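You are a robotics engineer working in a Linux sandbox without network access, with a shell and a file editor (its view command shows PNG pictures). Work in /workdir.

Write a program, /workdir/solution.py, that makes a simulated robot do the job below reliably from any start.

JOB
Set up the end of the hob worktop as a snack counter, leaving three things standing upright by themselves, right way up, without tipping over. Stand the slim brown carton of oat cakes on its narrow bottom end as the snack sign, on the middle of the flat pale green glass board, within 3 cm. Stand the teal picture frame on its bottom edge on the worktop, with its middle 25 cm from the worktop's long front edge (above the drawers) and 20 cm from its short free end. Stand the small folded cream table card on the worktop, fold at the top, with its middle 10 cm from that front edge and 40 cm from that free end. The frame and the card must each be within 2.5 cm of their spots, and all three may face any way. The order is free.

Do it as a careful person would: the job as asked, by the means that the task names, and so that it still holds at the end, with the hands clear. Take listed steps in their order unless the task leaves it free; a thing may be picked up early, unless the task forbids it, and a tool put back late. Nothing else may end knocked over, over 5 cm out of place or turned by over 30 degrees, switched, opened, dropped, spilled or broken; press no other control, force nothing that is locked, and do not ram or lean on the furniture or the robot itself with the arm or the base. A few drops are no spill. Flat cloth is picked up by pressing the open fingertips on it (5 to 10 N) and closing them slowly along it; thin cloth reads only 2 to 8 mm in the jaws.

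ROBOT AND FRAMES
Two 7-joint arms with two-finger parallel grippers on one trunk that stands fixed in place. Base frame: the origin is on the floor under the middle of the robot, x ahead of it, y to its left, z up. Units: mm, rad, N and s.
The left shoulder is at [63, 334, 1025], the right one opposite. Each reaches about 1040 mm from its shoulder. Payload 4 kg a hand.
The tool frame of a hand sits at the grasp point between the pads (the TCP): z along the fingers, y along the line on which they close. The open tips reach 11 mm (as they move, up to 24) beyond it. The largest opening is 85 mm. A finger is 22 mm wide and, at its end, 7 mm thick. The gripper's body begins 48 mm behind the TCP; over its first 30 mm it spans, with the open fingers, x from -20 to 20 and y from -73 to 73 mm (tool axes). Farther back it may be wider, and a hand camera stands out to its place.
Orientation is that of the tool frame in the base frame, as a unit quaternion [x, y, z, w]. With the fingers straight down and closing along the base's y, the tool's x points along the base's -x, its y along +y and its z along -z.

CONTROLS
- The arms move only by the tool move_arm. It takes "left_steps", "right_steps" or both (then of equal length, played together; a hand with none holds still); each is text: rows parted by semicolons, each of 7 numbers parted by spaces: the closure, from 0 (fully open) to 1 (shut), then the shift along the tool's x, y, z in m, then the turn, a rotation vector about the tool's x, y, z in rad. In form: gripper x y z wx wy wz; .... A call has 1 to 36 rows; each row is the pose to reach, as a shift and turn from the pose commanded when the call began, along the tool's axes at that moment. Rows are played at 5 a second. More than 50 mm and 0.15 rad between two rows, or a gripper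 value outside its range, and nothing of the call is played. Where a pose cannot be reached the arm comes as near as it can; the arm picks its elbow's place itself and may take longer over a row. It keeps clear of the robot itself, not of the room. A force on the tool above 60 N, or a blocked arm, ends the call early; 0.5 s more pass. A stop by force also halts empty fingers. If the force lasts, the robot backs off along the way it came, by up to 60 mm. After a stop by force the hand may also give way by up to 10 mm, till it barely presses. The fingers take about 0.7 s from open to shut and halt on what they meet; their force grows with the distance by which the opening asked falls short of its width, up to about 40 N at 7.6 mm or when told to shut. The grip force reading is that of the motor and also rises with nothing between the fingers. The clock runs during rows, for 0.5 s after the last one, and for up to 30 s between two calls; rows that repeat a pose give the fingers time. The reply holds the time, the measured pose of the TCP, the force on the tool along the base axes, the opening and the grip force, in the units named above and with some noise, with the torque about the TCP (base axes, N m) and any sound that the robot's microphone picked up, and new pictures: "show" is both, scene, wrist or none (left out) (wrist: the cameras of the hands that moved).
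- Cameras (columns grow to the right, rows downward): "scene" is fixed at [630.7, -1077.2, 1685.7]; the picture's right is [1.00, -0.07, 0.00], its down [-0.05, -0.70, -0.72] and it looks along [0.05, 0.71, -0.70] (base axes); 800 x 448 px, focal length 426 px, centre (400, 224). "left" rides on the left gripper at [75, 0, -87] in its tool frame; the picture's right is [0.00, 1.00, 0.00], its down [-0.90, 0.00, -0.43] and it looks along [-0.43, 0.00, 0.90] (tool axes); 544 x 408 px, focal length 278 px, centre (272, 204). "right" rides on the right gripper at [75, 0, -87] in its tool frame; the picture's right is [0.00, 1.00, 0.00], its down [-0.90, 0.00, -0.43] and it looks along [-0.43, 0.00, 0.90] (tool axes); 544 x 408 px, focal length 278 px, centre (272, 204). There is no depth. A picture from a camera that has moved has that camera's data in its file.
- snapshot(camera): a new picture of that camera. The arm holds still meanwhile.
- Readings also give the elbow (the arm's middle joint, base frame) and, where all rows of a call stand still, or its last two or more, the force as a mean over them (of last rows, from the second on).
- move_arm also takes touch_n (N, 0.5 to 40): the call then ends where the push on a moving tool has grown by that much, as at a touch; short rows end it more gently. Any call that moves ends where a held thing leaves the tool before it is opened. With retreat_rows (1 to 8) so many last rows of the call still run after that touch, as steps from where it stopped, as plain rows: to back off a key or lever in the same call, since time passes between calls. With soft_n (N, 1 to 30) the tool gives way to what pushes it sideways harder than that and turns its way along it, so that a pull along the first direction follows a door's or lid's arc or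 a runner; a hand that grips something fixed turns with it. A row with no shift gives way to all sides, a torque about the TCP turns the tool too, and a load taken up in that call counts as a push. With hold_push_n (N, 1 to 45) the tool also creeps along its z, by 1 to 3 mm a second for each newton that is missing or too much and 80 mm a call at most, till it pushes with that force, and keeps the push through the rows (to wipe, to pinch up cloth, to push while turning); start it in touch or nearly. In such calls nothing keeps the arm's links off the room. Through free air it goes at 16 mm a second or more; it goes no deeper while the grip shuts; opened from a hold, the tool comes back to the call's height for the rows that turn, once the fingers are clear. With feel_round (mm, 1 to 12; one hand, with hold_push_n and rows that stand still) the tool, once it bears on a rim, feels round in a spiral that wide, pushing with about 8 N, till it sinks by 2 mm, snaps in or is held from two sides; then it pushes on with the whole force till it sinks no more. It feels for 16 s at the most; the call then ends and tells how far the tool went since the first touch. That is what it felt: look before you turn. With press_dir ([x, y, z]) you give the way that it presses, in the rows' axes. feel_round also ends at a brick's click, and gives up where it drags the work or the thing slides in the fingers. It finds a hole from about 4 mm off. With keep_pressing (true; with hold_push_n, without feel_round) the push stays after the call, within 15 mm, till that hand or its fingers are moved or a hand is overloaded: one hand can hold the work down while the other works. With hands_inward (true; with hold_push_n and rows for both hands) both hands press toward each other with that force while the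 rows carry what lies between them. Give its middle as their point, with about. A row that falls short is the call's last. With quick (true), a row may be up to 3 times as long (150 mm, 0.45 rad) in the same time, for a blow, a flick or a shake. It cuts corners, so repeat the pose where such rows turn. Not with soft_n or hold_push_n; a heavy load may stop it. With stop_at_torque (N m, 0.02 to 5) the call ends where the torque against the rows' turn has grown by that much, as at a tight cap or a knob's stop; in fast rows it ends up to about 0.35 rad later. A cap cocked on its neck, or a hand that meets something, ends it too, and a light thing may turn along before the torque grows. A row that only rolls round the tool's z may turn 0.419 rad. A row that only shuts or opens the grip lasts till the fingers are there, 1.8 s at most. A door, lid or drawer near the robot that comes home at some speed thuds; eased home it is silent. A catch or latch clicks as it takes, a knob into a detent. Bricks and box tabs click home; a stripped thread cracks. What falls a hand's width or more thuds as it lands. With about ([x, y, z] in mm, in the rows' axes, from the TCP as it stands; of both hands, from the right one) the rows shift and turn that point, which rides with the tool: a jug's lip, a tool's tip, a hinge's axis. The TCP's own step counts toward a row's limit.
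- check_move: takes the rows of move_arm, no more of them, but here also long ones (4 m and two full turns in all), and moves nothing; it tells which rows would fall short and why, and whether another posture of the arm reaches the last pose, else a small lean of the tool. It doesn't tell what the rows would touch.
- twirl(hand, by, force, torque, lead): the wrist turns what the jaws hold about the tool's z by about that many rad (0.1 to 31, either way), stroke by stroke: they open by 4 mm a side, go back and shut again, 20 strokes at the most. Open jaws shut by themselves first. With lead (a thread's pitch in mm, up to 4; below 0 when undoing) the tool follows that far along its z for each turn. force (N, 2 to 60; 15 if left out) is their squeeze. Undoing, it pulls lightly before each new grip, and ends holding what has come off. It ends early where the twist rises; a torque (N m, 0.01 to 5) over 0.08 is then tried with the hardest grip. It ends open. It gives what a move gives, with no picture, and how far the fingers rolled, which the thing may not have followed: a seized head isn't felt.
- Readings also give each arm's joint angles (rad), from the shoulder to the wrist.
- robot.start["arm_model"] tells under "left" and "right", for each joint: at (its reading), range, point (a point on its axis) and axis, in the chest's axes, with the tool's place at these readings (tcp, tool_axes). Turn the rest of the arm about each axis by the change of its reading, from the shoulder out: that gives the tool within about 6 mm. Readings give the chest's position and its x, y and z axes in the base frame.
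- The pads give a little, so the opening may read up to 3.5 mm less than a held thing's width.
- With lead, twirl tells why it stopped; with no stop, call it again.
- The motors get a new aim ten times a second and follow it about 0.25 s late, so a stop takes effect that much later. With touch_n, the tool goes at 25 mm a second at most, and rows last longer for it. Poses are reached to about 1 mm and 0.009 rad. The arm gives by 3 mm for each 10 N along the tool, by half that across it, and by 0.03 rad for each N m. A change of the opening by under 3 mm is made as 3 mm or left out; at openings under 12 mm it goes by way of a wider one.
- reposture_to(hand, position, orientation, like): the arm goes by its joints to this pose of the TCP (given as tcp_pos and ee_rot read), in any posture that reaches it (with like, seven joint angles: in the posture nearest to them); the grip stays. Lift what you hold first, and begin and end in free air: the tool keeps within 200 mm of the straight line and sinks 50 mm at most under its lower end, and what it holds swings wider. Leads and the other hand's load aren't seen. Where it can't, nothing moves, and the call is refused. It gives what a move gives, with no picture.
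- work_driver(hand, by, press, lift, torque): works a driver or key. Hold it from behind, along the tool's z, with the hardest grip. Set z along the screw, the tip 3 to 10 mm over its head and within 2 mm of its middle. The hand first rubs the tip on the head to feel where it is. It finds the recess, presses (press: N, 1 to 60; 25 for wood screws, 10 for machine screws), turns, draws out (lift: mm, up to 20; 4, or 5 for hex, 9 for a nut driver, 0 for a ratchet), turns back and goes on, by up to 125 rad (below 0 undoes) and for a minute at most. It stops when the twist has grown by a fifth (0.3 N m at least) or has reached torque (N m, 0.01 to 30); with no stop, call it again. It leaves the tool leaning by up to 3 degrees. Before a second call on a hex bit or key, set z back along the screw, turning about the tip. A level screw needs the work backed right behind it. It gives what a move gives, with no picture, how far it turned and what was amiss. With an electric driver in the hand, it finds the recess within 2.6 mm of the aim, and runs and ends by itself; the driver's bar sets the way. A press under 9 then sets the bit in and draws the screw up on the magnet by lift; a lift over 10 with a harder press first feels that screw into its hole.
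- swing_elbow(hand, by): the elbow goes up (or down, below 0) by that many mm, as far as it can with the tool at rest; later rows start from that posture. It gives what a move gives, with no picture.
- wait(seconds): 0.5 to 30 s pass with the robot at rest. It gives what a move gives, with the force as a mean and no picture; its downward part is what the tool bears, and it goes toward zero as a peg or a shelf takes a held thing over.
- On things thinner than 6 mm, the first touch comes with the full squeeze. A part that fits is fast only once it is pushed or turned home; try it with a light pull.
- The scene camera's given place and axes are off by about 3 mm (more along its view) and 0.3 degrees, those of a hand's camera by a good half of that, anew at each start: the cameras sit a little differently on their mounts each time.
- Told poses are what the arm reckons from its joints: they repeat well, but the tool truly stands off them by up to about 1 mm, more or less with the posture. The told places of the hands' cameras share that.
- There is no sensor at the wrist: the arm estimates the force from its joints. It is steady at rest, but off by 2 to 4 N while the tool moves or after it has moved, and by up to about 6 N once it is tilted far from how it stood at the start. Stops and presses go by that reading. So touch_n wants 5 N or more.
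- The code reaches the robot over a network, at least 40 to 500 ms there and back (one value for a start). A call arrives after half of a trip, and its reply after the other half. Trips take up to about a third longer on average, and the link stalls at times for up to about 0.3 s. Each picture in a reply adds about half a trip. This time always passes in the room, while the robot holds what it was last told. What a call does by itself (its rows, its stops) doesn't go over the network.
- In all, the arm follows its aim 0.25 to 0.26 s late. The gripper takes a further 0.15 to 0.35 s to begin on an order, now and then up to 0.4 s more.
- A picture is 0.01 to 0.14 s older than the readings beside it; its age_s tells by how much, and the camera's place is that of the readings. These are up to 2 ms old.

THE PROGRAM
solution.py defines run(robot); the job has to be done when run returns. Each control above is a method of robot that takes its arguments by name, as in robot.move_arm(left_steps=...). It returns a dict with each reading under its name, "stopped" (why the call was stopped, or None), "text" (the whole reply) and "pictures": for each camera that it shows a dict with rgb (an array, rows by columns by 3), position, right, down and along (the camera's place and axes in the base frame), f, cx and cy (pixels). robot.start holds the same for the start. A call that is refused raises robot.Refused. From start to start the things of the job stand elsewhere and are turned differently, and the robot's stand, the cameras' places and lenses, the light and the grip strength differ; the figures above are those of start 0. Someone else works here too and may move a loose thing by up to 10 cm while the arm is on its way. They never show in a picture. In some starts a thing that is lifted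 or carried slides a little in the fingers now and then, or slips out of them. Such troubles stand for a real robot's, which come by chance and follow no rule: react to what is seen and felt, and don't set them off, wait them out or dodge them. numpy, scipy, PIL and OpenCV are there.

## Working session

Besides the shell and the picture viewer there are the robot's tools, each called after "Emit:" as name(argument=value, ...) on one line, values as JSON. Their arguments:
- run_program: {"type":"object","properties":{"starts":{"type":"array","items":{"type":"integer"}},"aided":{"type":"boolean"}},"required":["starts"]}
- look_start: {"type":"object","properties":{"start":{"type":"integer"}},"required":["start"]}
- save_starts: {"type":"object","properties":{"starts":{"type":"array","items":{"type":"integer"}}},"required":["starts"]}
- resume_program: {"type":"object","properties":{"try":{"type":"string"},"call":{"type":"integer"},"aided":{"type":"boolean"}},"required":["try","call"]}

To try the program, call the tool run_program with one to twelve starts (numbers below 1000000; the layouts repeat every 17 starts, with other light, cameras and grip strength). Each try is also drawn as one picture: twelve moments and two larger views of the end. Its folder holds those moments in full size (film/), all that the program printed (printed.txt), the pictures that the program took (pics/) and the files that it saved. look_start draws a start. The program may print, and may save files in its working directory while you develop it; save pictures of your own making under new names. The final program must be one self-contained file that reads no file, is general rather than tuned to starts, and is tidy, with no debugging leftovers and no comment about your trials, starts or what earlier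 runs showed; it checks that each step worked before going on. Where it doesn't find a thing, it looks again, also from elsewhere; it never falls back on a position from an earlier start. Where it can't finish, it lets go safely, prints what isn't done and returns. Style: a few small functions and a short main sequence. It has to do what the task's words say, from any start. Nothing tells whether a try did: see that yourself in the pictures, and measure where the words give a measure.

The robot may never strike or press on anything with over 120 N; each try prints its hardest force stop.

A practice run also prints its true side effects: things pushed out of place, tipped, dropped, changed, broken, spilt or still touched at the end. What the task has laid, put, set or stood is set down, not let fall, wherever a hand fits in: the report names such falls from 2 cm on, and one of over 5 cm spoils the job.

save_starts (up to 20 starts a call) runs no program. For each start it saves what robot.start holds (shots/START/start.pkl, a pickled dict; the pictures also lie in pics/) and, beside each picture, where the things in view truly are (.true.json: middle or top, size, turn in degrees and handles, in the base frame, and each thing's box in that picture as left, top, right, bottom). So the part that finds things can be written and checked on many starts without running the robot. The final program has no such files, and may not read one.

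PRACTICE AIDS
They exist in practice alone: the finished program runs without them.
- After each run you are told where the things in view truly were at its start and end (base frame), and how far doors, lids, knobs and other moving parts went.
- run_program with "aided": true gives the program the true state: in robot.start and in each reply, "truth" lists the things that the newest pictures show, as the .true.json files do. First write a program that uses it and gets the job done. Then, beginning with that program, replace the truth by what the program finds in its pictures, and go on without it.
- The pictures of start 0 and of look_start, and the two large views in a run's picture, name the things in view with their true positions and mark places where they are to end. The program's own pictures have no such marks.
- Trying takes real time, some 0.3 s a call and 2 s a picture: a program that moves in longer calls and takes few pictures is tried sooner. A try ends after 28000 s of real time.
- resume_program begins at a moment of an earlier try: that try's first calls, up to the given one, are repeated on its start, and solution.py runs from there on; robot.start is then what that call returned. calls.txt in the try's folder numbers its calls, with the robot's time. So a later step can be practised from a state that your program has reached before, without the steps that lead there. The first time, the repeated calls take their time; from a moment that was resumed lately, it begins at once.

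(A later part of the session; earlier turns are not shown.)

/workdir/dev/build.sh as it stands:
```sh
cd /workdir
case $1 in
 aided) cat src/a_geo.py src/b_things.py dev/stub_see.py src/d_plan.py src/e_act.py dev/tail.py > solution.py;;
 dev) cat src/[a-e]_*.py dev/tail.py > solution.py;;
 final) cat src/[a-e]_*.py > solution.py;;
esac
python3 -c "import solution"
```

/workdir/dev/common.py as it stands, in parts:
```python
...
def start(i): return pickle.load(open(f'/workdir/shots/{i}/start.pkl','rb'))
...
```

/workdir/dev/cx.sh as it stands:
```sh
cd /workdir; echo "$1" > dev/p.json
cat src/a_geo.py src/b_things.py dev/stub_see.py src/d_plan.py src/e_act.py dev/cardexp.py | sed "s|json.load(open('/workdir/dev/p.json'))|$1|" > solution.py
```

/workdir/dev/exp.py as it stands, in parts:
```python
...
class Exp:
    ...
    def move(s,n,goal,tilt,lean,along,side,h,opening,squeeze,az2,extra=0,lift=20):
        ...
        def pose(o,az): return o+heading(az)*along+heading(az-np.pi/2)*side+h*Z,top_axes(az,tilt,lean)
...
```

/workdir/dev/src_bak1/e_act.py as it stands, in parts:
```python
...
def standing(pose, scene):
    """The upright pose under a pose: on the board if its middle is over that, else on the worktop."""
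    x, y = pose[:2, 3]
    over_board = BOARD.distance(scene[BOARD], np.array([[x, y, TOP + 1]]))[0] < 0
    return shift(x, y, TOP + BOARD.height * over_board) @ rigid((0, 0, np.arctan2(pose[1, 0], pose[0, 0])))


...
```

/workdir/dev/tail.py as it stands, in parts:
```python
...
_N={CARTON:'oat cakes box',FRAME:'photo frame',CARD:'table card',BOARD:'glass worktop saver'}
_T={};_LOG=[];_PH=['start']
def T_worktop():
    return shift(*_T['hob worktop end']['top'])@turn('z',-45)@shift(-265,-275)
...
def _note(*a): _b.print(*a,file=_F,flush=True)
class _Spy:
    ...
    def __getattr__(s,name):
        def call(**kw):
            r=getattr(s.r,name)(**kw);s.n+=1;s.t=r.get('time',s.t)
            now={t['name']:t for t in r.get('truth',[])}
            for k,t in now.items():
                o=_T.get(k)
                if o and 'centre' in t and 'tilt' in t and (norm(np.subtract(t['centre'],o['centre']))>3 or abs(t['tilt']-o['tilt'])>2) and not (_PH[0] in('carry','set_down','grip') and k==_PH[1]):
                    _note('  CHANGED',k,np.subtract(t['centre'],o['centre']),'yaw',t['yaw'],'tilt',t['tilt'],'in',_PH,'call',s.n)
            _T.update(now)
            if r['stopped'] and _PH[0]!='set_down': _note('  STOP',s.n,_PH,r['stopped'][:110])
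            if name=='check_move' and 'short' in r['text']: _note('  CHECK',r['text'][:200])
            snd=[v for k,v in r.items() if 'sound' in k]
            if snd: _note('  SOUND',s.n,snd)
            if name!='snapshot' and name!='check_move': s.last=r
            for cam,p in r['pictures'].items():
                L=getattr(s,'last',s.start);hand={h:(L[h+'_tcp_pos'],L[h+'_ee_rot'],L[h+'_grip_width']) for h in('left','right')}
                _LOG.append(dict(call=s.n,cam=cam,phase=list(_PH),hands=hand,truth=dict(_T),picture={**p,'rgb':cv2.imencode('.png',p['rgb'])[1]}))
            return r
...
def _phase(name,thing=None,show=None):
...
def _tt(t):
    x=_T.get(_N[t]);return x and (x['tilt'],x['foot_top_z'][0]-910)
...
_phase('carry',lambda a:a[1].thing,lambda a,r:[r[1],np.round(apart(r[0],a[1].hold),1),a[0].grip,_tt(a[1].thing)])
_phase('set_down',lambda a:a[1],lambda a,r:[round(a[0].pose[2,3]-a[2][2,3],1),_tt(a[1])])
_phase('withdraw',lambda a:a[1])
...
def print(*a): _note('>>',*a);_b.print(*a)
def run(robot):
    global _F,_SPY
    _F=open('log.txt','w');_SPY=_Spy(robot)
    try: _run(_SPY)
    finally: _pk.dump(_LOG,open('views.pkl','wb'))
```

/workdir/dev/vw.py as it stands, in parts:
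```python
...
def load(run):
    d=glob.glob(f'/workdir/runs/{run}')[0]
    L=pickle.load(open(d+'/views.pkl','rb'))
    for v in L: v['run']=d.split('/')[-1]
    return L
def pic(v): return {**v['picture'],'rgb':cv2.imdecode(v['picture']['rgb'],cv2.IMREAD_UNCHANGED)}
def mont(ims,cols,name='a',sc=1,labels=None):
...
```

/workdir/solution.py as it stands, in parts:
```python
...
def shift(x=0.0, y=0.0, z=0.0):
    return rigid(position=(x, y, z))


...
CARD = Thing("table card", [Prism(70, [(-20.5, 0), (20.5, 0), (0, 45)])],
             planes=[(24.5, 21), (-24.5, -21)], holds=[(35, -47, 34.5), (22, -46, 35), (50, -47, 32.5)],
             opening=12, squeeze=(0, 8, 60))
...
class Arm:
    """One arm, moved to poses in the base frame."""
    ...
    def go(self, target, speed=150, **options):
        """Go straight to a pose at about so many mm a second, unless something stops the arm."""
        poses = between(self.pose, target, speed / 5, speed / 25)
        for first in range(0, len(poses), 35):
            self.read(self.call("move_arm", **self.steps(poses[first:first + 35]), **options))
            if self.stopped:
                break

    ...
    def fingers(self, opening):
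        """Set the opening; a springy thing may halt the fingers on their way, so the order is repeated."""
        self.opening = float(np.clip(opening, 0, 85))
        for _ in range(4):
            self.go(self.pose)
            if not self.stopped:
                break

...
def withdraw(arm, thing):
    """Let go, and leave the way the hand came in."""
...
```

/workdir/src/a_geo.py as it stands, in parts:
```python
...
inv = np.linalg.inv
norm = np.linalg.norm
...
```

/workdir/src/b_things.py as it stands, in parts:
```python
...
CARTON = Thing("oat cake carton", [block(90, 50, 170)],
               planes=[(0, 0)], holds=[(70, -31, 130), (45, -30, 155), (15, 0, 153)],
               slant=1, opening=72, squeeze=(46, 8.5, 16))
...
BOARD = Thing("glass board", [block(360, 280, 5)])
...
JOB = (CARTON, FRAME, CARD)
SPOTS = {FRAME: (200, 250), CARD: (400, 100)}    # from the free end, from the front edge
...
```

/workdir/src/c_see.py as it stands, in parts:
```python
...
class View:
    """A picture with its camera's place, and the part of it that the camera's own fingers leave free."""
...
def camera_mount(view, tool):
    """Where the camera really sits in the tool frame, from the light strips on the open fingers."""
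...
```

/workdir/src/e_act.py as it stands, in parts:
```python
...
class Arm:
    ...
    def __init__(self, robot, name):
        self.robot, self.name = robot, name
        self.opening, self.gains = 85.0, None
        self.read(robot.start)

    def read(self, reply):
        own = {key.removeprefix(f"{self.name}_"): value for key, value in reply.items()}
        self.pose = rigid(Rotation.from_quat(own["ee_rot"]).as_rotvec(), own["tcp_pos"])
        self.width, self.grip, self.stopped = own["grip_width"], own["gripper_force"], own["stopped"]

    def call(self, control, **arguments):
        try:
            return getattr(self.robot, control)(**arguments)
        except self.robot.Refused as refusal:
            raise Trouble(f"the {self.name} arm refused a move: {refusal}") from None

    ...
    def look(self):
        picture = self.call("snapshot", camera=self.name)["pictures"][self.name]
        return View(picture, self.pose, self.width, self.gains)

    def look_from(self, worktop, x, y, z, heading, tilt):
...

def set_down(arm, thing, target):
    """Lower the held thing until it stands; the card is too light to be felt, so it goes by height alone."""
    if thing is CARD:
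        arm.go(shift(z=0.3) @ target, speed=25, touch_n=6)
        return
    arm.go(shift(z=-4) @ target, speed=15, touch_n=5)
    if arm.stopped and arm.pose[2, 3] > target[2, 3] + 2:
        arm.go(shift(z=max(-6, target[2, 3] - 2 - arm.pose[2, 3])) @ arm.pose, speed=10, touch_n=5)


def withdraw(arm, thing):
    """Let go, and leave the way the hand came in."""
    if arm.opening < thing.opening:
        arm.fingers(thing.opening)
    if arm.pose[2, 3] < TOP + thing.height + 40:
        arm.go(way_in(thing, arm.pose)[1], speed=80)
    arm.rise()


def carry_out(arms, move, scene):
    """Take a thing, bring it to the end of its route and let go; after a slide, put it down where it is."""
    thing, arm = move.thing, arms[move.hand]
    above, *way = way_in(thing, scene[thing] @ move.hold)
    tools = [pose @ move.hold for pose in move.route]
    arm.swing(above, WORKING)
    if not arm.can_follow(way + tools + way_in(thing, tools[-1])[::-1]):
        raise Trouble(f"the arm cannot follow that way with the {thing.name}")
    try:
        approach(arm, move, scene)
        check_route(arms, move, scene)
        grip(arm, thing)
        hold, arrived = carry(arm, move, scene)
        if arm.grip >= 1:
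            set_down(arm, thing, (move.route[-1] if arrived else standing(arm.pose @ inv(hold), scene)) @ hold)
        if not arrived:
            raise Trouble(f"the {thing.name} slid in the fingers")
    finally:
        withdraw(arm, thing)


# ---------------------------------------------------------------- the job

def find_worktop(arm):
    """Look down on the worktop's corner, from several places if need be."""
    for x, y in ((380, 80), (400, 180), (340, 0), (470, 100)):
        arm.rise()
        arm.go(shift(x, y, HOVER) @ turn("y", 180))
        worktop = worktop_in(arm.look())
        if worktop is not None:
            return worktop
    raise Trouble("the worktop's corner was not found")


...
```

```bash
cd /workdir && cat dev/t_top.py dev/see.py dev/data.py dev/vw.py; ls runs | tail -15; ls runs/023_start43* | head -20; cat runs/023_start43*/log.txt | head -30
```

```text
from see import *
np.set_printoptions(suppress=True)
E=[]
def one(n,w,T):
    t0=time.time();p=worktop_in(w)
    if p is None: print(n,'NONE',best_of.last[0][2]);return
    F=sorted(best_of.last,key=lambda f:-f[1]);e=inv(T)@p
    g=[(inv(T)@p@shift(*s))[:2,3]-s for s in SPOTS.values()];y=perr(WORKTOP,p,T)[1]
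    wrong=max([f[1] for f in F if f[0] is not None and apart(f[0],T)[0]>15],default=0)
    E.append([*e[:2,3],y,max(map(norm,g)),F[0][2][0],wrong,time.time()-t0])
    if E[-1][3]>9 or wrong>F[0][1]*.8 or F[0][2][0]<.7: print(n,np.round(E[-1],2))
for r in AIDED+NEW:
    v=load(r)[0];one(r,mkview(v),tscene(v['truth'])['worktop'])
print(np.percentile(E,[0,50,100],axis=0).round(2));E.clear()
from data import *
exec(open('/workdir/src/c_see.py').read())
_G={}
def gains(v):
    k=(v['run'],v['cam'])
    if k not in _G:
        f=[u for u in load(v['run']) if u['cam']==v['cam'] and u['phase'][0]=='survey'][0]
        w=mkview(f,False);_G[k]=camera_mount(w,w.tool),white_balance(w,tscene(f['truth'])['worktop'])
    return _G[k]
def mkview(v,wb=True):
    p=pic(v)
    pos,q,wd=v['hands'][v['cam']];tool=rigid(Rotation.from_quat(q).as_rotvec(),pos)
    w=View(p,tool,wd,*(gains(v) if wb else ()));w.tool=tool
    w.p={**p,'position':w.eye};return w
def edges_of(t,pose,view=None):
    E=[]
    for pr in t.parts:
        seen=facing(pr,pose,view.eye) if view else None
        E+=[apply(pose,np.array([a,b])) for a,b,i,j in pr.edges if i<j and (view is None or seen[i] or seen[j])]
    return E
def overlay(w,items,S=1,mask=False):
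    im=cv2.resize(w.p['rgb'],None,fx=S,fy=S,interpolation=cv2.INTER_CUBIC)
    if mask: m=cv2.resize(w.free,None,fx=S,fy=S,interpolation=0)==0;im[m]=im[m]//2+np.uint8([90,0,90])
    for t,pose,col in items:
        if pose is not None: draw(w.p,edges_of(t,pose,w),S,col,im)
    return im
TH={v:k for k,v in NAMES.items()}
def perr(t,a,b):
    d=inv(b)@a;y=np.degrees(np.arctan2(d[1,0],d[0,0]));m=360 if t in(FRAME,WORKTOP) else 180
    return norm(d[:2,3]),(y+m/2)%m-m/2
def surveys(r):
    L=load(r);out=[];cur=[]
    for v in L:
        if v['phase'][0]=='survey':
            if v['cam']=='scene': continue
            if cur and cur[-1]['hands'][v['cam']][0]==v['hands'][v['cam']][0] and cur[-1]['cam']==v['cam']: cur.pop()
            cur.append(v)
        elif cur: out.append(cur);cur=[]
    return out+[cur]*bool(cur)
NEW=runs('023')
from tplan import *
from vw import *
import os
def runs(*pre): return [os.path.basename(d) for d in sorted(glob.glob('/workdir/runs/0*')) if os.path.basename(d)[:3] in pre]
AIDED=runs('009','010','014','020')
import pickle,glob,cv2,numpy as np,sys
def load(run):
    d=glob.glob(f'/workdir/runs/{run}')[0]
    L=pickle.load(open(d+'/views.pkl','rb'))
    for v in L: v['run']=d.split('/')[-1]
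    return L
def pic(v): return {**v['picture'],'rgb':cv2.imdecode(v['picture']['rgb'],cv2.IMREAD_UNCHANGED)}
def mont(ims,cols,name='a',sc=1,labels=None):
    ims=[im.copy() for im in ims]
    h,w=ims[0].shape[:2]
    for k,im in enumerate(ims):
        if im.shape[:2]!=(h,w):
            s=min(h/im.shape[0],w/im.shape[1]);im=cv2.resize(im,None,fx=s,fy=s,interpolation=cv2.INTER_AREA)[:h,:w]
            im=cv2.copyMakeBorder(im,0,h-im.shape[0],0,w-im.shape[1],0)
        if sc!=1: im=cv2.resize(im,None,fx=sc,fy=sc,interpolation=cv2.INTER_AREA if sc<1 else cv2.INTER_CUBIC)
        if labels: cv2.putText(im,str(labels[k]),(4,16),0,.5,(255,255,0),2)
        ims[k]=im
    while len(ims)%cols: ims.append(ims[0]*0)
    cv2.imwrite(f'/workdir/v/{name}.png',np.vstack([np.hstack(ims[i:i+cols]) for i in range(0,len(ims),cols)])[...,::-1])
020_start40
020_start43
020_start46
023_start1008
023_start1009
023_start1010
023_start1014
023_start1020
023_start1021
023_start1024
023_start1025
023_start1028
023_start1032
023_start1038
023_start43
calls.txt
film
film.png
log.txt
pics
printed.txt
solution.py
views.pkl
3 t=2 find_worktop  [219.2   6.9 910. ] -45.0 e [-0.  0.]
12 t=21 survey  arton [595. 170.] e=0.0 frame [451. 137.] e=0.0  card [117.  83.] e=0.0 board [883. 158.] e=0.0
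26 t=34 approach oat cakes box ('right', 0) room 15 legs 1 e 0.0
29 t=36 grip oat cakes box 46.0 48.9 10.1
54 t=55 carry oat cakes box True [1.9 0.7] 9.7 (0, 19.0)
55 t=57 set_down oat cakes box -0.7 (0, 5.0)
64 t=69 survey  arton [883. 158.] e=0.0 frame [451. 137.] e=0.0  card [117.  83.] e=0.0 board [883. 158.] e=0.0
78 t=83 approach photo frame ('right', 0) room 15 legs 1 e 0.0
81 t=86 grip photo frame 7.0 13.3 22.3
104 t=102 carry photo frame True [0.2 0.6] 23.1 (0, 17.0)
105 t=104 set_down photo frame 0.0 (0, 0.0)
114 t=117 survey  arton [883. 158.] e=0.0 frame [199. 250.] e=0.0  card [117.  83.] e=0.0 board [883. 158.] e=0.0
128 t=134 approach table card ('right', 2) room 15 legs 1 e 1.0
131 t=136 grip table card 0.0 1.3 15.6
156 t=153 carry table card True [0.7 0.4] 15.3 (1, 18.0)
157 t=155 set_down table card 0.4 (1, 0.0)
166 t=169 survey  arton [883. 158.] e=0.0 frame [199. 250.] e=0.0  card [399. 101.] e=0.0 board [883. 158.] e=0.0
```

```bash
cd /workdir && python3 - <<'E'
import re
s=open('src/e_act.py').read()
s=s.replace('''        self.opening, self.gains = 85.0, None
''','''        self.opening, self.mount, self.gains = 85.0, None, None
''')
s=s.replace('''        picture = self.call("snapshot", camera=self.name)["pictures"][self.name]
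        return View(picture, self.pose, self.width, self.gains)
''','''        """Take a picture; the first one, of the open fingers, also tells where the camera sits."""
        picture = self.call("snapshot", camera=self.name)["pictures"][self.name]
        if self.mount is None:
            self.mount = camera_mount(View(picture, self.pose, self.width), self.pose)
        return View(picture, self.pose, self.width, self.mount, self.gains)
''')
s=s.replace("((380, 80), (400, 180), (340, 0), (470, 100))","((310, 60), (330, 200), (330, -60), (450, 80))")
open('src/e_act.py','w').write(s)
E
cat dev/t_cal.py | head -30
python3 - <<'E'
import pickle,glob,numpy as np
R=[]
for f in glob.glob('/workdir/shots/*/start.pkl'):
    s=pickle.load(open(f,'rb'));R.append(s['left_tcp_pos']+s['right_tcp_pos']+[s['left_grip_width'],s['right_grip_width']]+s['left_ee_rot']+s['right_ee_rot'])
print(len(R));np.set_printoptions(suppress=True,linewidth=200);print(np.min(R,0),np.max(R,0))
E
```

```text
from see import *
ids=sorted(int(x) for x in os.listdir('/workdir/shots'));M={}
for i in ids:
    s=start(i)
    for c in('left','right'):
        tool=rigid(Rotation.from_quat(s[c+'_ee_rot']).as_rotvec(),s[c+'_tcp_pos'])
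        M[i,c]=mount_error(View(s['pictures'][c],tool,85),tool)
A=np.array(list(M.values()));print(len(A),A.mean(0).round(2),A.std(0).round(2),A.min(0).round(1),A.max(0).round(1))
for r in NEW:
    i=int(r.split('start')[1]);S=surveys(r)[0]
    print(i,'R',M[i,'right'].round(1),*[mount_error(w,w.tool).round(1) for w in map(mkview,S[:2])],'L',M[i,'left'].round(1),*[mount_error(w,w.tool).round(1) for w in map(mkview,S[2:])])
57
[ 357.6     32.    1114.6    279.3   -373.6   1115.2     85.      85.      -0.001    1.      -0.001   -0.002   -0.002    1.      -0.002   -0.001] [ 457.4    175.9   1241.8    422.1   -172.5   1243.6     85.3     85.3      0.002    1.       0.001    0.002    0.002    1.       0.003    0.002]
```

```bash
cd /workdir && sh dev/build.sh dev && echo built
```

```text
built
```

Emit:
run_program(starts=[0,1,2,43], aided=true)

```text
start 0: the program ran to its end; ended at 192 s after 182 calls; force stops 0; side effects: none; picture: runs/024_start0/film.png
truly, at the start (base frame, mm): oat cakes box middle [724.0, -158.0, 995.0], turned -135.0 degrees; glass worktop saver middle [909.0, -504.0, 912.0], turned 56.0 degrees; photo frame middle [542.0, -132.0, 1000.0], turned -135.0 degrees; hob worktop end top [601.0, 14.0, 910.0], turned -45.0 degrees; table card middle [482.0, 137.0, 933.0], turned -135.0 degrees; cocoa jug middle [657.0, 304.0, 945.0], turned -135.0 degrees
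truly, at the end (base frame, mm): oat cakes box middle [908.0, -505.0, 1000.0], turned -155.0 degrees; glass worktop saver middle [909.0, -504.0, 912.0], turned 56.0 degrees; photo frame middle [537.0, 48.0, 1000.0], turned -134.0 degrees; hob worktop end top [601.0, 14.0, 910.0], turned -45.0 degrees; table card middle [573.0, -200.0, 933.0], turned -115.0 degrees
truly, parts that move: kettle switch turns from 0 (shut) to 14 (open) degrees: 0 at the start, 0 to 0 on the way, 0 at the end; milk frother start button slides from 0 (shut) to 4 (open) mm: -0 at the start, -0 to -0 on the way, -0 at the end; end unit top drawer slides from 0 (shut) to 492 (open) mm: 0 at the start, 0 to 0 on the way, 0 at the end

start 1: the program ran to its end; ended at 224 s after 180 calls; force stops 0; side effects: none; picture: runs/024_start1/film.png
truly, at the start (base frame, mm): oat cakes box middle [740.0, -172.0, 995.0], turned -135.0 degrees; glass worktop saver middle [861.0, -399.0, 912.0], turned 39.0 degrees; photo frame middle [641.0, -136.0, 1000.0], turned -135.0 degrees; hob worktop end top [636.0, 50.0, 910.0], turned -45.0 degrees; table card middle [565.0, -90.0, 933.0], turned -135.0 degrees; cocoa jug middle [692.0, 339.0, 945.0], turned -135.0 degrees
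truly, at the end (base frame, mm): oat cakes box middle [858.0, -401.0, 1000.0], turned -135.0 degrees; glass worktop saver middle [861.0, -399.0, 912.0], turned 39.0 degrees; photo frame middle [574.0, 80.0, 1000.0], turned -135.0 degrees; hob worktop end top [636.0, 50.0, 910.0], turned -45.0 degrees; table card middle [610.0, -167.0, 933.0], turned -120.0 degrees
truly, parts that move: kettle switch turns from 0 (shut) to 14 (open) degrees: 0 at the start, 0 to 0 on the way, 0 at the end; milk frother start button slides from 0 (shut) to 4 (open) mm: -0 at the start, -0 to -0 on the way, -0 at the end; end unit top drawer slides from 0 (shut) to 492 (open) mm: 0 at the start, 0 to 0 on the way, 0 at the end
Looking again: the table card slid in the fingers.

start 2: the program ran to its end; ended at 170 s after 155 calls; force stops 0; side effects: none; picture: runs/024_start2/film.png
truly, at the start (base frame, mm): oat cakes box middle [739.0, -149.0, 995.0], turned -135.0 degrees; glass worktop saver middle [937.0, -392.0, 912.0], turned -135.0 degrees; photo frame middle [570.0, -15.0, 1000.0], turned -135.0 degrees; hob worktop end top [601.0, 85.0, 910.0], turned -45.0 degrees; table card middle [364.0, 22.0, 933.0], turned -135.0 degrees
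truly, at the end (base frame, mm): oat cakes box middle [935.0, -393.0, 1000.0], turned -155.0 degrees; glass worktop saver middle [937.0, -392.0, 912.0], turned -135.0 degrees; photo frame middle [541.0, 118.0, 1000.0], turned -131.0 degrees; hob worktop end top [601.0, 85.0, 910.0], turned -45.0 degrees; table card middle [576.0, -129.0, 933.0], turned -136.0 degrees
truly, parts that move: kettle switch turns from 0 (shut) to 14 (open) degrees: 0 at the start, 0 to 0 on the way, 0 at the end; milk frother start button slides from 0 (shut) to 4 (open) mm: -0 at the start, -0 to -0 on the way, -0 at the end; end unit top drawer slides from 0 (shut) to 492 (open) mm: 0 at the start, 0 to 0 on the way, 0 at the end

start 43: the program ran to its end; ended at 221 s after 187 calls; force stops 0; side effects: none; picture: runs/024_start43/film.png
truly, at the start (base frame, mm): oat cakes box middle [760.0, -293.0, 995.0], turned -135.0 degrees; glass worktop saver middle [955.0, -506.0, 912.0], turned -132.0 degrees; photo frame middle [635.0, -215.0, 1000.0], turned -135.0 degrees; hob worktop end top [601.0, 14.0, 910.0], turned -45.0 degrees; table card middle [361.0, -17.0, 933.0], turned -135.0 degrees; cocoa jug middle [657.0, 304.0, 945.0], turned -135.0 degrees
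truly, at the end (base frame, mm): oat cakes box middle [952.0, -507.0, 1000.0], turned -170.0 degrees; glass worktop saver middle [955.0, -506.0, 912.0], turned -132.0 degrees; photo frame middle [540.0, 47.0, 1000.0], turned -135.0 degrees; hob worktop end top [601.0, 14.0, 910.0], turned -45.0 degrees; table card middle [574.0, -199.0, 933.0], turned -138.0 degrees
truly, parts that move: milk frother start button slides from 0 (shut) to 4 (open) mm: -0 at the start, -0 to -0 on the way, -0 at the end; kettle switch turns from 0 (shut) to 14 (open) degrees: 0 at the start, 0 to 0 on the way, 0 at the end
Looking again: the table card is no longer where it was.
```

```bash
cd /workdir; for s in 0 1 2 43; do echo == $s; cat runs/024_start$s/log.txt | cut -c1-170; done
```

```text
== 0
3 t=2 find_worktop  [220.   12.7 910. ] -45.11 e [-3.5  4.6]
12 t=22 survey  arton [479. 237.] e=1.9 frame [334. 124.] e=4.6  card [ 97. 274.] e=0.8 board [852. 121.] e=2.5
26 t=42 approach oat cakes box ('right', 0) room 15 legs 1 e 1.1
31 t=46 grip oat cakes box 44.8 48.0 14.7
62 t=66 carry oat cakes box True [1.2 0.3] 14.4 (0, 18.0)
63 t=68 set_down oat cakes box -0.9 (0, 5.0)
72 t=78 survey  arton [853. 121.] e=1.5 frame [334. 123.] e=5.3  card [ 97. 274.] e=1.0 board [851. 121.] e=3.1
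86 t=98 approach photo frame ('right', 0) room 15 legs 1 e 0.2
89 t=101 grip photo frame 7.0 13.2 24.1
106 t=112 carry photo frame True [1.1 0.2] 24.0 (0, 18.0)
107 t=114 set_down photo frame 0.2 (0, 0.0)
116 t=126 survey  arton [854. 122.] e=1.3 frame [198. 246.] e=3.1  card [ 98. 273.] e=1.4 board [851. 121.] e=3.3
130 t=151 approach table card ('right', 8) room 15 legs 2 e 1.9
133 t=153 grip table card 0.0 1.2 32.2
172 t=179 carry table card True [1.  0.4] 33.0 (1, 17.0)
173 t=181 set_down table card 0.5 (1, 1.0)
182 t=192 survey  arton [853. 121.] e=0.9 frame [198. 247.] e=2.9  card [399. 101.] e=1.2 board [850. 120.] e=3.8
== 1
3 t=3 find_worktop  [255.6  45.5 910. ] -44.98 e [-0.8  2.8]
12 t=21 survey  arton [497. 188.] e=0.7 frame [399. 143.] e=2.4  card [315. 121.] e=1.5 board [740. 112.] e=2.6
26 t=41 approach oat cakes box ('right', 0) room 13 legs 1 e 1.6
29 t=44 grip oat cakes box 46.0 48.4 12.2
52 t=64 carry oat cakes box True [5.9 3.2] 12.6 (1, 20.0)
53 t=66 set_down oat cakes box -1.5 (0, 5.0)
62 t=78 survey  arton [742. 109.] e=0.6 frame [398. 142.] e=3.0  card [314. 123.] e=0.6 board [740. 113.] e=2.5
76 t=100 approach photo frame ('right', 0) room 15 legs 2 e 1.0
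79 t=104 grip photo frame 7.0 13.7 36.1
104 t=124 carry photo frame True [0.2 0.3] 36.2 (0, 19.0)
105 t=127 set_down photo frame -0.2 (0, 0.0)
114 t=140 survey  arton [742. 109.] e=1.0 frame [199. 248.] e=2.7  card [313. 123.] e=1.6 board [739. 113.] e=3.4
128 t=161 approach table card ('right', 0) room 15 legs 1 e 1.4
131 t=164 grip table card 0.0 1.3 28.3
134 t=165 carry table card False [9.1 0.4] 21.7 (8, 0.0)
135 t=167 set_down table card 9.0 (6, 0.0)
  CHANGED table card [ 1.  4. -3.] yaw -124.0 tilt 1 in ['withdraw', 'table card'] call 136
  CHANGED table card [-16. -48.  -1.] yaw -120.0 tilt 0 in ['withdraw', 'table card'] call 137
>> Looking again: the table card slid in the fingers.
144 t=179 survey  arton [741. 109.] e=0.7 frame [198. 248.] e=2.8  card [326.  83.] e=1.9 board [739. 113.] e=3.5
158 t=200 approach table card ('right', 0) room 15 legs 1 e 1.3
161 t=203 grip table card 0.0 1.3 28.3
170 t=209 carry table card True [0.5 0.2] 28.5 (1, 17.0)
171 t=211 set_down table card 0.1 (0, 0.0)
180 t=224 survey  arton [742. 109.] e=0.9 frame [199. 248.] e=2.7  card [400. 100.] e=1.2 board [739. 113.] e=3.4
== 2
3 t=2 find_worktop  [222.9  81.5 910. ] -45.0 e [0.1 5.2]
11 t=20 survey  arton [529. 200.] e=2.0 frame [315. 174.] e=3.5  card [143.  55.] e=2.5 board [839. 167.] e=2.9
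25 t=38 approach oat cakes box ('right', 0) room 15 legs 1 e 0.9
28 t=41 grip oat cakes box 46.0 49.0 8.8
55 t=59 carry oat cakes box True [0.3 0.2] 8.2 (0, 18.0)
56 t=61 set_down oat cakes box -0.2 (0, 5.0)
65 t=71 survey  arton [839. 167.] e=0.8 frame [314. 173.] e=3.9  card [143.  56.] e=2.1 board [839. 167.] e=2.9
79 t=91 approach photo frame ('right', 0) room 15 legs 1 e 1.0
82 t=94 grip photo frame 7.0 13.3 16.1
95 t=102 carry photo frame True [0.6 0.3] 16.3 (0, 18.0)
96 t=104 set_down photo frame 0.0 (0, 0.0)
105 t=117 survey  arton [839. 168.] e=0.2 frame [198. 248.] e=2.8  card [143.  55.] e=2.7 board [839. 167.] e=3.0
119 t=139 approach table card ('right', 2) room 15 legs 1 e 0.7
122 t=141 grip table card 0.0 1.1 16.9
145 t=156 carry table card True [1.  0.2] 16.9 (1, 18.0)
146 t=157 set_down table card 0.6 (1, 0.0)
155 t=170 survey  arton [840. 168.] e=0.7 frame [198. 248.] e=2.6  card [399.  98.] e=2.6 board [839. 167.] e=3.2
== 43
3 t=2 find_worktop  [220.5  11.7 910. ] -45.02 e [-2.5  4.3]
12 t=22 survey  arton [598. 166.] e=0.9 frame [453. 130.] e=2.6  card [118.  80.] e=1.6 board [884. 151.] e=2.7
26 t=40 approach oat cakes box ('right', 0) room 15 legs 1 e 1.3
29 t=43 grip oat cakes box 46.0 48.9 9.8
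54 t=61 carry oat cakes box True [0.5 0.3] 10.2 (0, 18.0)
55 t=63 set_down oat cakes box -0.9 (0, 5.0)
64 t=75 survey  arton [884. 150.] e=0.8 frame [453. 131.] e=2.5  card [118.  79.] e=1.5 board [884. 151.] e=3.0
78 t=94 approach photo frame ('right', 0) room 15 legs 1 e 0.6
81 t=98 grip photo frame 7.0 13.5 23.3
104 t=114 carry photo frame True [0.6 0.3] 22.9 (0, 17.0)
105 t=117 set_down photo frame 0.1 (0, 0.0)
114 t=130 survey  arton [885. 150.] e=0.8 frame [199. 249.] e=2.9  card [118.  80.] e=1.9 board [883. 151.] e=3.3
  CHANGED table card [-47.  80.   0.] yaw -138.0 tilt 0 in ['approach', 'table card'] call 121
>> Looking again: the table card is no longer where it was.
129 t=157 survey  arton [885. 151.] e=0.7 frame [199. 249.] e=2.8  card [ 28. 103.] e=1.8 board [883. 151.] e=3.4
143 t=181 approach table card ('right', 2) room 15 legs 1 e 0.4
146 t=183 grip table card 0.0 1.3 16.7
177 t=206 carry table card True [0.2 0.3] 16.2 (1, 18.0)
178 t=207 set_down table card 0.9 (1, 1.0)
187 t=221 survey  arton [885. 151.] e=0.8 frame [199. 249.] e=3.1  card [399. 102.] e=0.6 board [883. 151.] e=3.1
```

View /workdir/runs/024_start1/film.png

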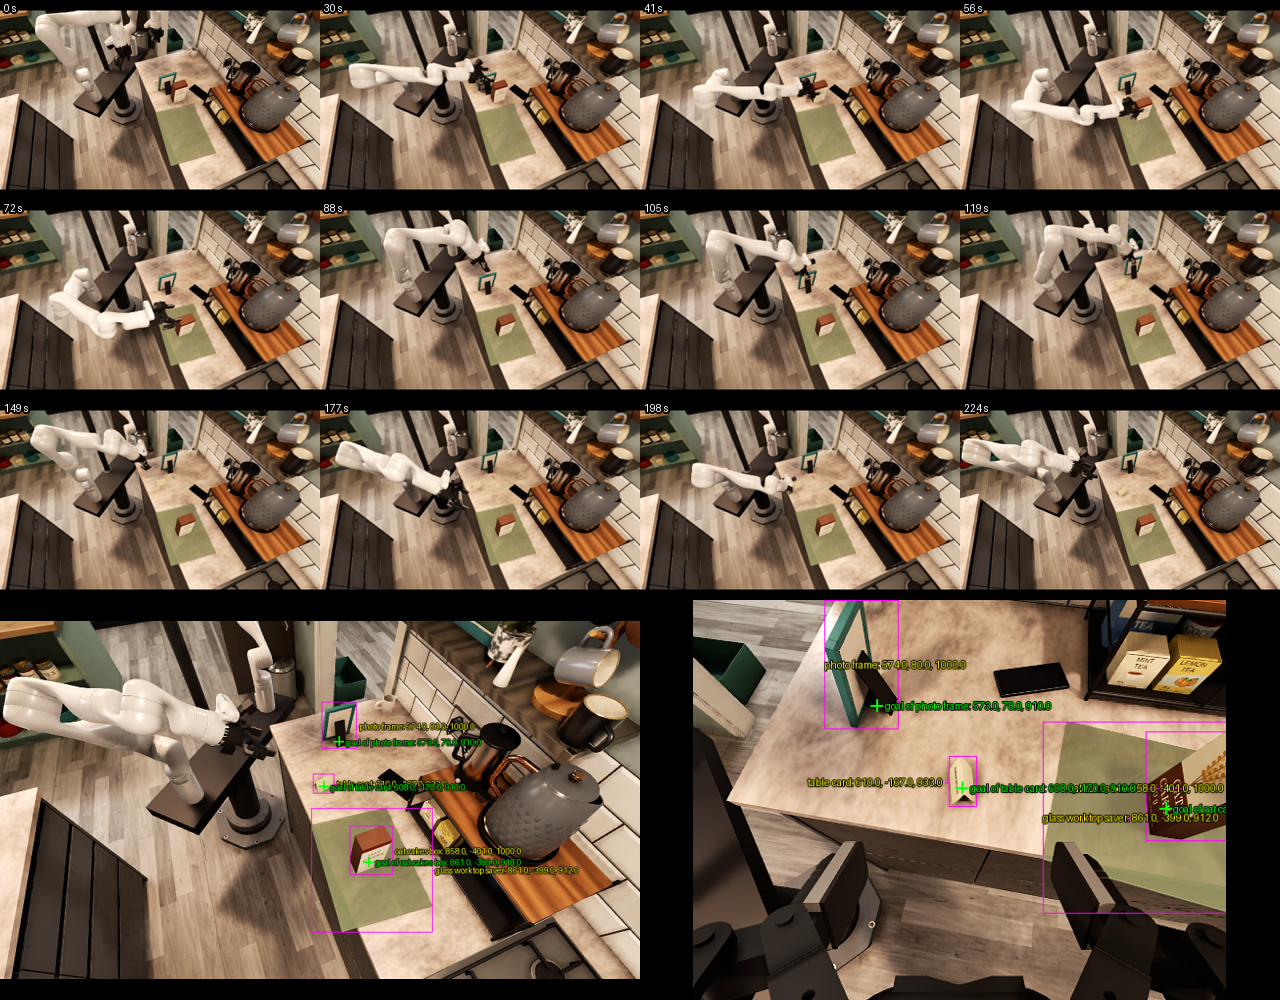

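```bash
cd /workdir && sed -n 129,139p runs/024_start1/calls.txt | cut -c1-330; cd dev; python3 - <<'E'
from vw import *
L=[v for v in load('024_start1') if 128<=v['call']<=136]
for v in L: t=v['truth']['table card'];print(v['call'],v['cam'],v['phase'],v['hands']['right'],t['centre'],t['tilt'],t['yaw'],t['foot_top_z'])
mont([pic(v)['rgb'] for v in L if v['cam']=='right'],2,labels=[v['call'] for v in L if v['cam']=='right'])
E
```

```text
129 161.8 s snapshot
130 162.1 s snapshot
131 163.5 s move_arm
132 163.7 s snapshot
133 165.1 s move_arm
134 165.3 s snapshot
135 166.7 s move_arm
136 168.5 s move_arm
137 170.4 s move_arm
138 172.5 s move_arm
139 174.6 s reposture_to
128 right ['approach', 'table card'] ([526.7, -117.3, 941.5], [0.887, 0.294, 0.196, -0.297], 12.1) [565.0, -90.0, 933.0] 0 -135.0 [910.0, 955.0]
129 right ['check_route', 'table card'] ([526.7, -117.3, 941.5], [0.887, 0.294, 0.196, -0.297], 12.1) [565.0, -90.0, 933.0] 0 -135.0 [910.0, 955.0]
130 left ['check_route', 'table card'] ([526.7, -117.3, 941.5], [0.887, 0.294, 0.196, -0.297], 12.1) [565.0, -90.0, 933.0] 0 -135.0 [910.0, 955.0]
132 right ['carry', 'table card'] ([526.7, -117.6, 942.0], [0.886, 0.293, 0.196, -0.301], 1.3) [564.0, -89.0, 933.0] 1 -136.0 [910.0, 956.0]
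134 right ['carry', 'table card'] ([526.3, -117.3, 959.5], [0.886, 0.293, 0.196, -0.3], 1.3) [561.0, -83.0, 937.0] 8 -132.0 [910.0, 965.0]
```

View /workdir/v/a.png

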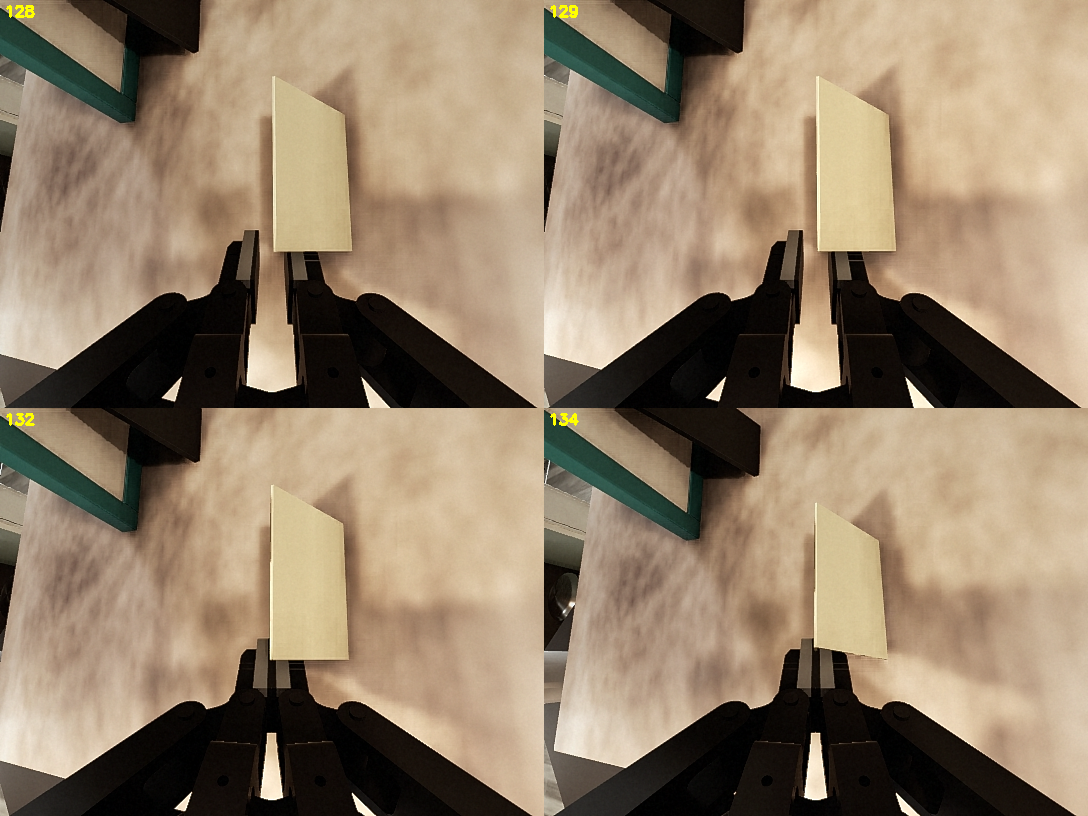

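```bash
cd /workdir && cat dev/cx.sh; cat > /tmp/x.py <<'E'

def run(robot):
    arm=Arm(robot,'right');arm.opening=0
    print(arm.pose[2,3],arm.grip)
    for k in range(2):
        arm.go(shift(z=951-arm.pose[2,3])@arm.pose,speed=25,touch_n=6)
        print(arm.pose[2,3],arm.grip,arm.stopped)
    def tr():
        t=[t for t in robot.snapshot(camera='right')['truth'] if t['name']=='table card'][0];print(t['centre'],t['tilt'],t['yaw'])
    tr()
    arm.fingers(12);tr()
    arm.go(shift(z=942-arm.pose[2,3])@arm.pose,speed=25,touch_n=6);tr()
    withdraw(arm,CARD);tr()
    print([k for k in robot.snapshot(camera='right')])
E
cat src/[a-e]_*.py /tmp/x.py > solution.py
```

```text
cd /workdir; echo "$1" > dev/p.json
cat src/a_geo.py src/b_things.py dev/stub_see.py src/d_plan.py src/e_act.py dev/cardexp.py | sed "s|json.load(open('/workdir/dev/p.json'))|$1|" > solution.py
```

Emit:
resume_program(try="024_start1", call=134, aided=true)

```text
start 1: the program ran to its end; ended at 177 s after 11 calls; force stops 0; side effects: none; picture: runs/025_start1/film.png
truly, at the start (base frame, mm): oat cakes box middle [740.0, -172.0, 995.0], turned -135.0 degrees; glass worktop saver middle [861.0, -399.0, 912.0], turned 39.0 degrees; photo frame middle [641.0, -136.0, 1000.0], turned -135.0 degrees; hob worktop end top [636.0, 50.0, 910.0], turned -45.0 degrees; table card middle [565.0, -90.0, 933.0], turned -135.0 degrees; cocoa jug middle [692.0, 339.0, 945.0], turned -135.0 degrees
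truly, at the end (base frame, mm): oat cakes box middle [858.0, -401.0, 1000.0], turned -135.0 degrees; glass worktop saver middle [861.0, -399.0, 912.0], turned 39.0 degrees; photo frame middle [574.0, 80.0, 1000.0], turned -135.0 degrees; hob worktop end top [636.0, 50.0, 910.0], turned -45.0 degrees; table card middle [557.0, -76.0, 933.0], turned -116.0 degrees
truly, parts that move: kettle switch turns from 0 (shut) to 14 (open) degrees: 0 at the start, 0 to 0 on the way, 0 at the end; end unit top drawer slides from 0 (shut) to 492 (open) mm: 0 at the start, 0 to 0 on the way, 0 at the end
959.6 28.1
958.5 29.0 stopped in row 2 (right hand): the force on the tool changed by as much as was asked; the commanded pose now lies on the row's line, as far along as the tool got
954.8 28.8 stopped in row 2 (right hand): the force on the tool changed by as much as was asked; the commanded pose now lies on the row's line, as far along as the tool got
[562.0, -84.0, 935.0] 3 -134.0
[557.0, -76.0, 933.0] 0 -116.0
[557.0, -76.0, 933.0] 0 -116.0
[557.0, -76.0, 933.0] 0 -116.0
['stopped', 'text', 'taken', 'truth', 'pictures']
```

```bash
cd /workdir && python3 - <<'E'
s=open('src/e_act.py').read()
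old=s[s.index('def set_down('):s.index('def withdraw(')]
new='''def set_down(arm, move, rest, hold):
    """Lower the held thing until it stands at its resting pose."""
    target = rest @ hold
    if move.thing is CARD:       # too light to be felt; the fingertip has to be low in the tent to get out of it
        arm.go(shift(z=0.3) @ target, speed=25, touch_n=6)
        arm.fingers(CARD.opening)
        arm.go(rest @ move.hold, speed=25, touch_n=6)
    elif arm.grip >= 1:
        arm.go(shift(z=-4) @ target, speed=15, touch_n=5)
        if arm.stopped and arm.pose[2, 3] > target[2, 3] + 2:
            arm.go(shift(z=max(-6, target[2, 3] - 2 - arm.pose[2, 3])) @ arm.pose, speed=10, touch_n=5)


'''
s=s.replace(old,new)
s=s.replace('''        if arm.grip >= 1:
            set_down(arm, thing, (move.route[-1] if arrived else standing(arm.pose @ inv(hold), scene)) @ hold)
''','''        set_down(arm, move, move.route[-1] if arrived else standing(arm.pose @ inv(hold), scene), hold)
''')
open('src/e_act.py','w').write(s)
s=open('dev/tail.py').read()
s=s.replace("_phase('set_down',lambda a:a[1],lambda a,r:[round(a[0].pose[2,3]-a[2][2,3],1),_tt(a[1])])","_phase('set_down',lambda a:a[1].thing,lambda a,r:[round(a[0].pose[2,3]-(a[2]@a[3])[2,3],1),_tt(a[1].thing)])")
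s=s.replace("if r['stopped'] and _PH[0]!='set_down':","if r['stopped'] and (_PH[0]!='set_down' or _PH[1]=='table card'):")
s=s.replace("""    finally: _pk.dump""","""    finally:
        try:
            W=T_worktop();G={CARTON:_T[_N[BOARD]]['centre'],**{t:(W@shift(*p))[:3,3] for t,p in SPOTS.items()}}
            _note('END t=%d'%_SPY.t,*[f"{norm(np.subtract(_T[_N[t]]['centre'],G[t])[:2]):.0f}/{_T[_N[t]]['tilt']}" for t in JOB])
        except Exception as e: _note('END',repr(e))
        _pk.dump""")
open('dev/tail.py','w').write(s)
E
cat > dev/sum.py <<'E'
import sys,glob,re
for d in sorted(glob.glob(f'/workdir/runs/{sys.argv[1]}_*'),key=lambda d:int(d.split('start')[1])):
    L=open(d+'/log.txt').read().splitlines();out=[]
    for l in L:
        l=re.sub(r'table |photo |oat cakes |\(right hand\)','',l)
        if l.startswith('END'): continue
        if l.startswith(('  ','>>')): out.append(l[:130]);continue
        if ' survey' in l:
            es=re.findall(r'e=(\S+)',l)
            if any(e in('none','?') or float(e)>7 for e in es): out.append(l)
        elif ' approach' in l:
            e=l.split()[-1];room=int(re.search(r'room (\S+)',l)[1])
            if e=='?' or float(e)>3 or room<6 or 'left' in l: out.append(l)
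        elif ' carry' in l:
            if 'False' in l: out.append(l)
        elif ' grip' in l and 'box' in l:
            if not 8.5<=float(l.split()[-1])<=16: out.append(l)
        elif ' set_down' in l:
            m=re.search(r'\((\d+), (\S+)\)',l)
            if int(m[1])>2 or float(m[2])>(6 if 'box' in l else 1.5): out.append(l)
        elif 'find_worktop' in l:
            e=[float(x) for x in l.split('e [')[1].strip(']').split()]
            if not l.startswith('3 ') or abs(e[0])>6 or abs(e[1]-4)>5: out.append(l)
    print(d.split('start')[1],L[-1],'moves',sum(' approach' in l for l in L));[print('   ',o) for o in out]
E
sh dev/build.sh dev
```

```text
(no output)
```

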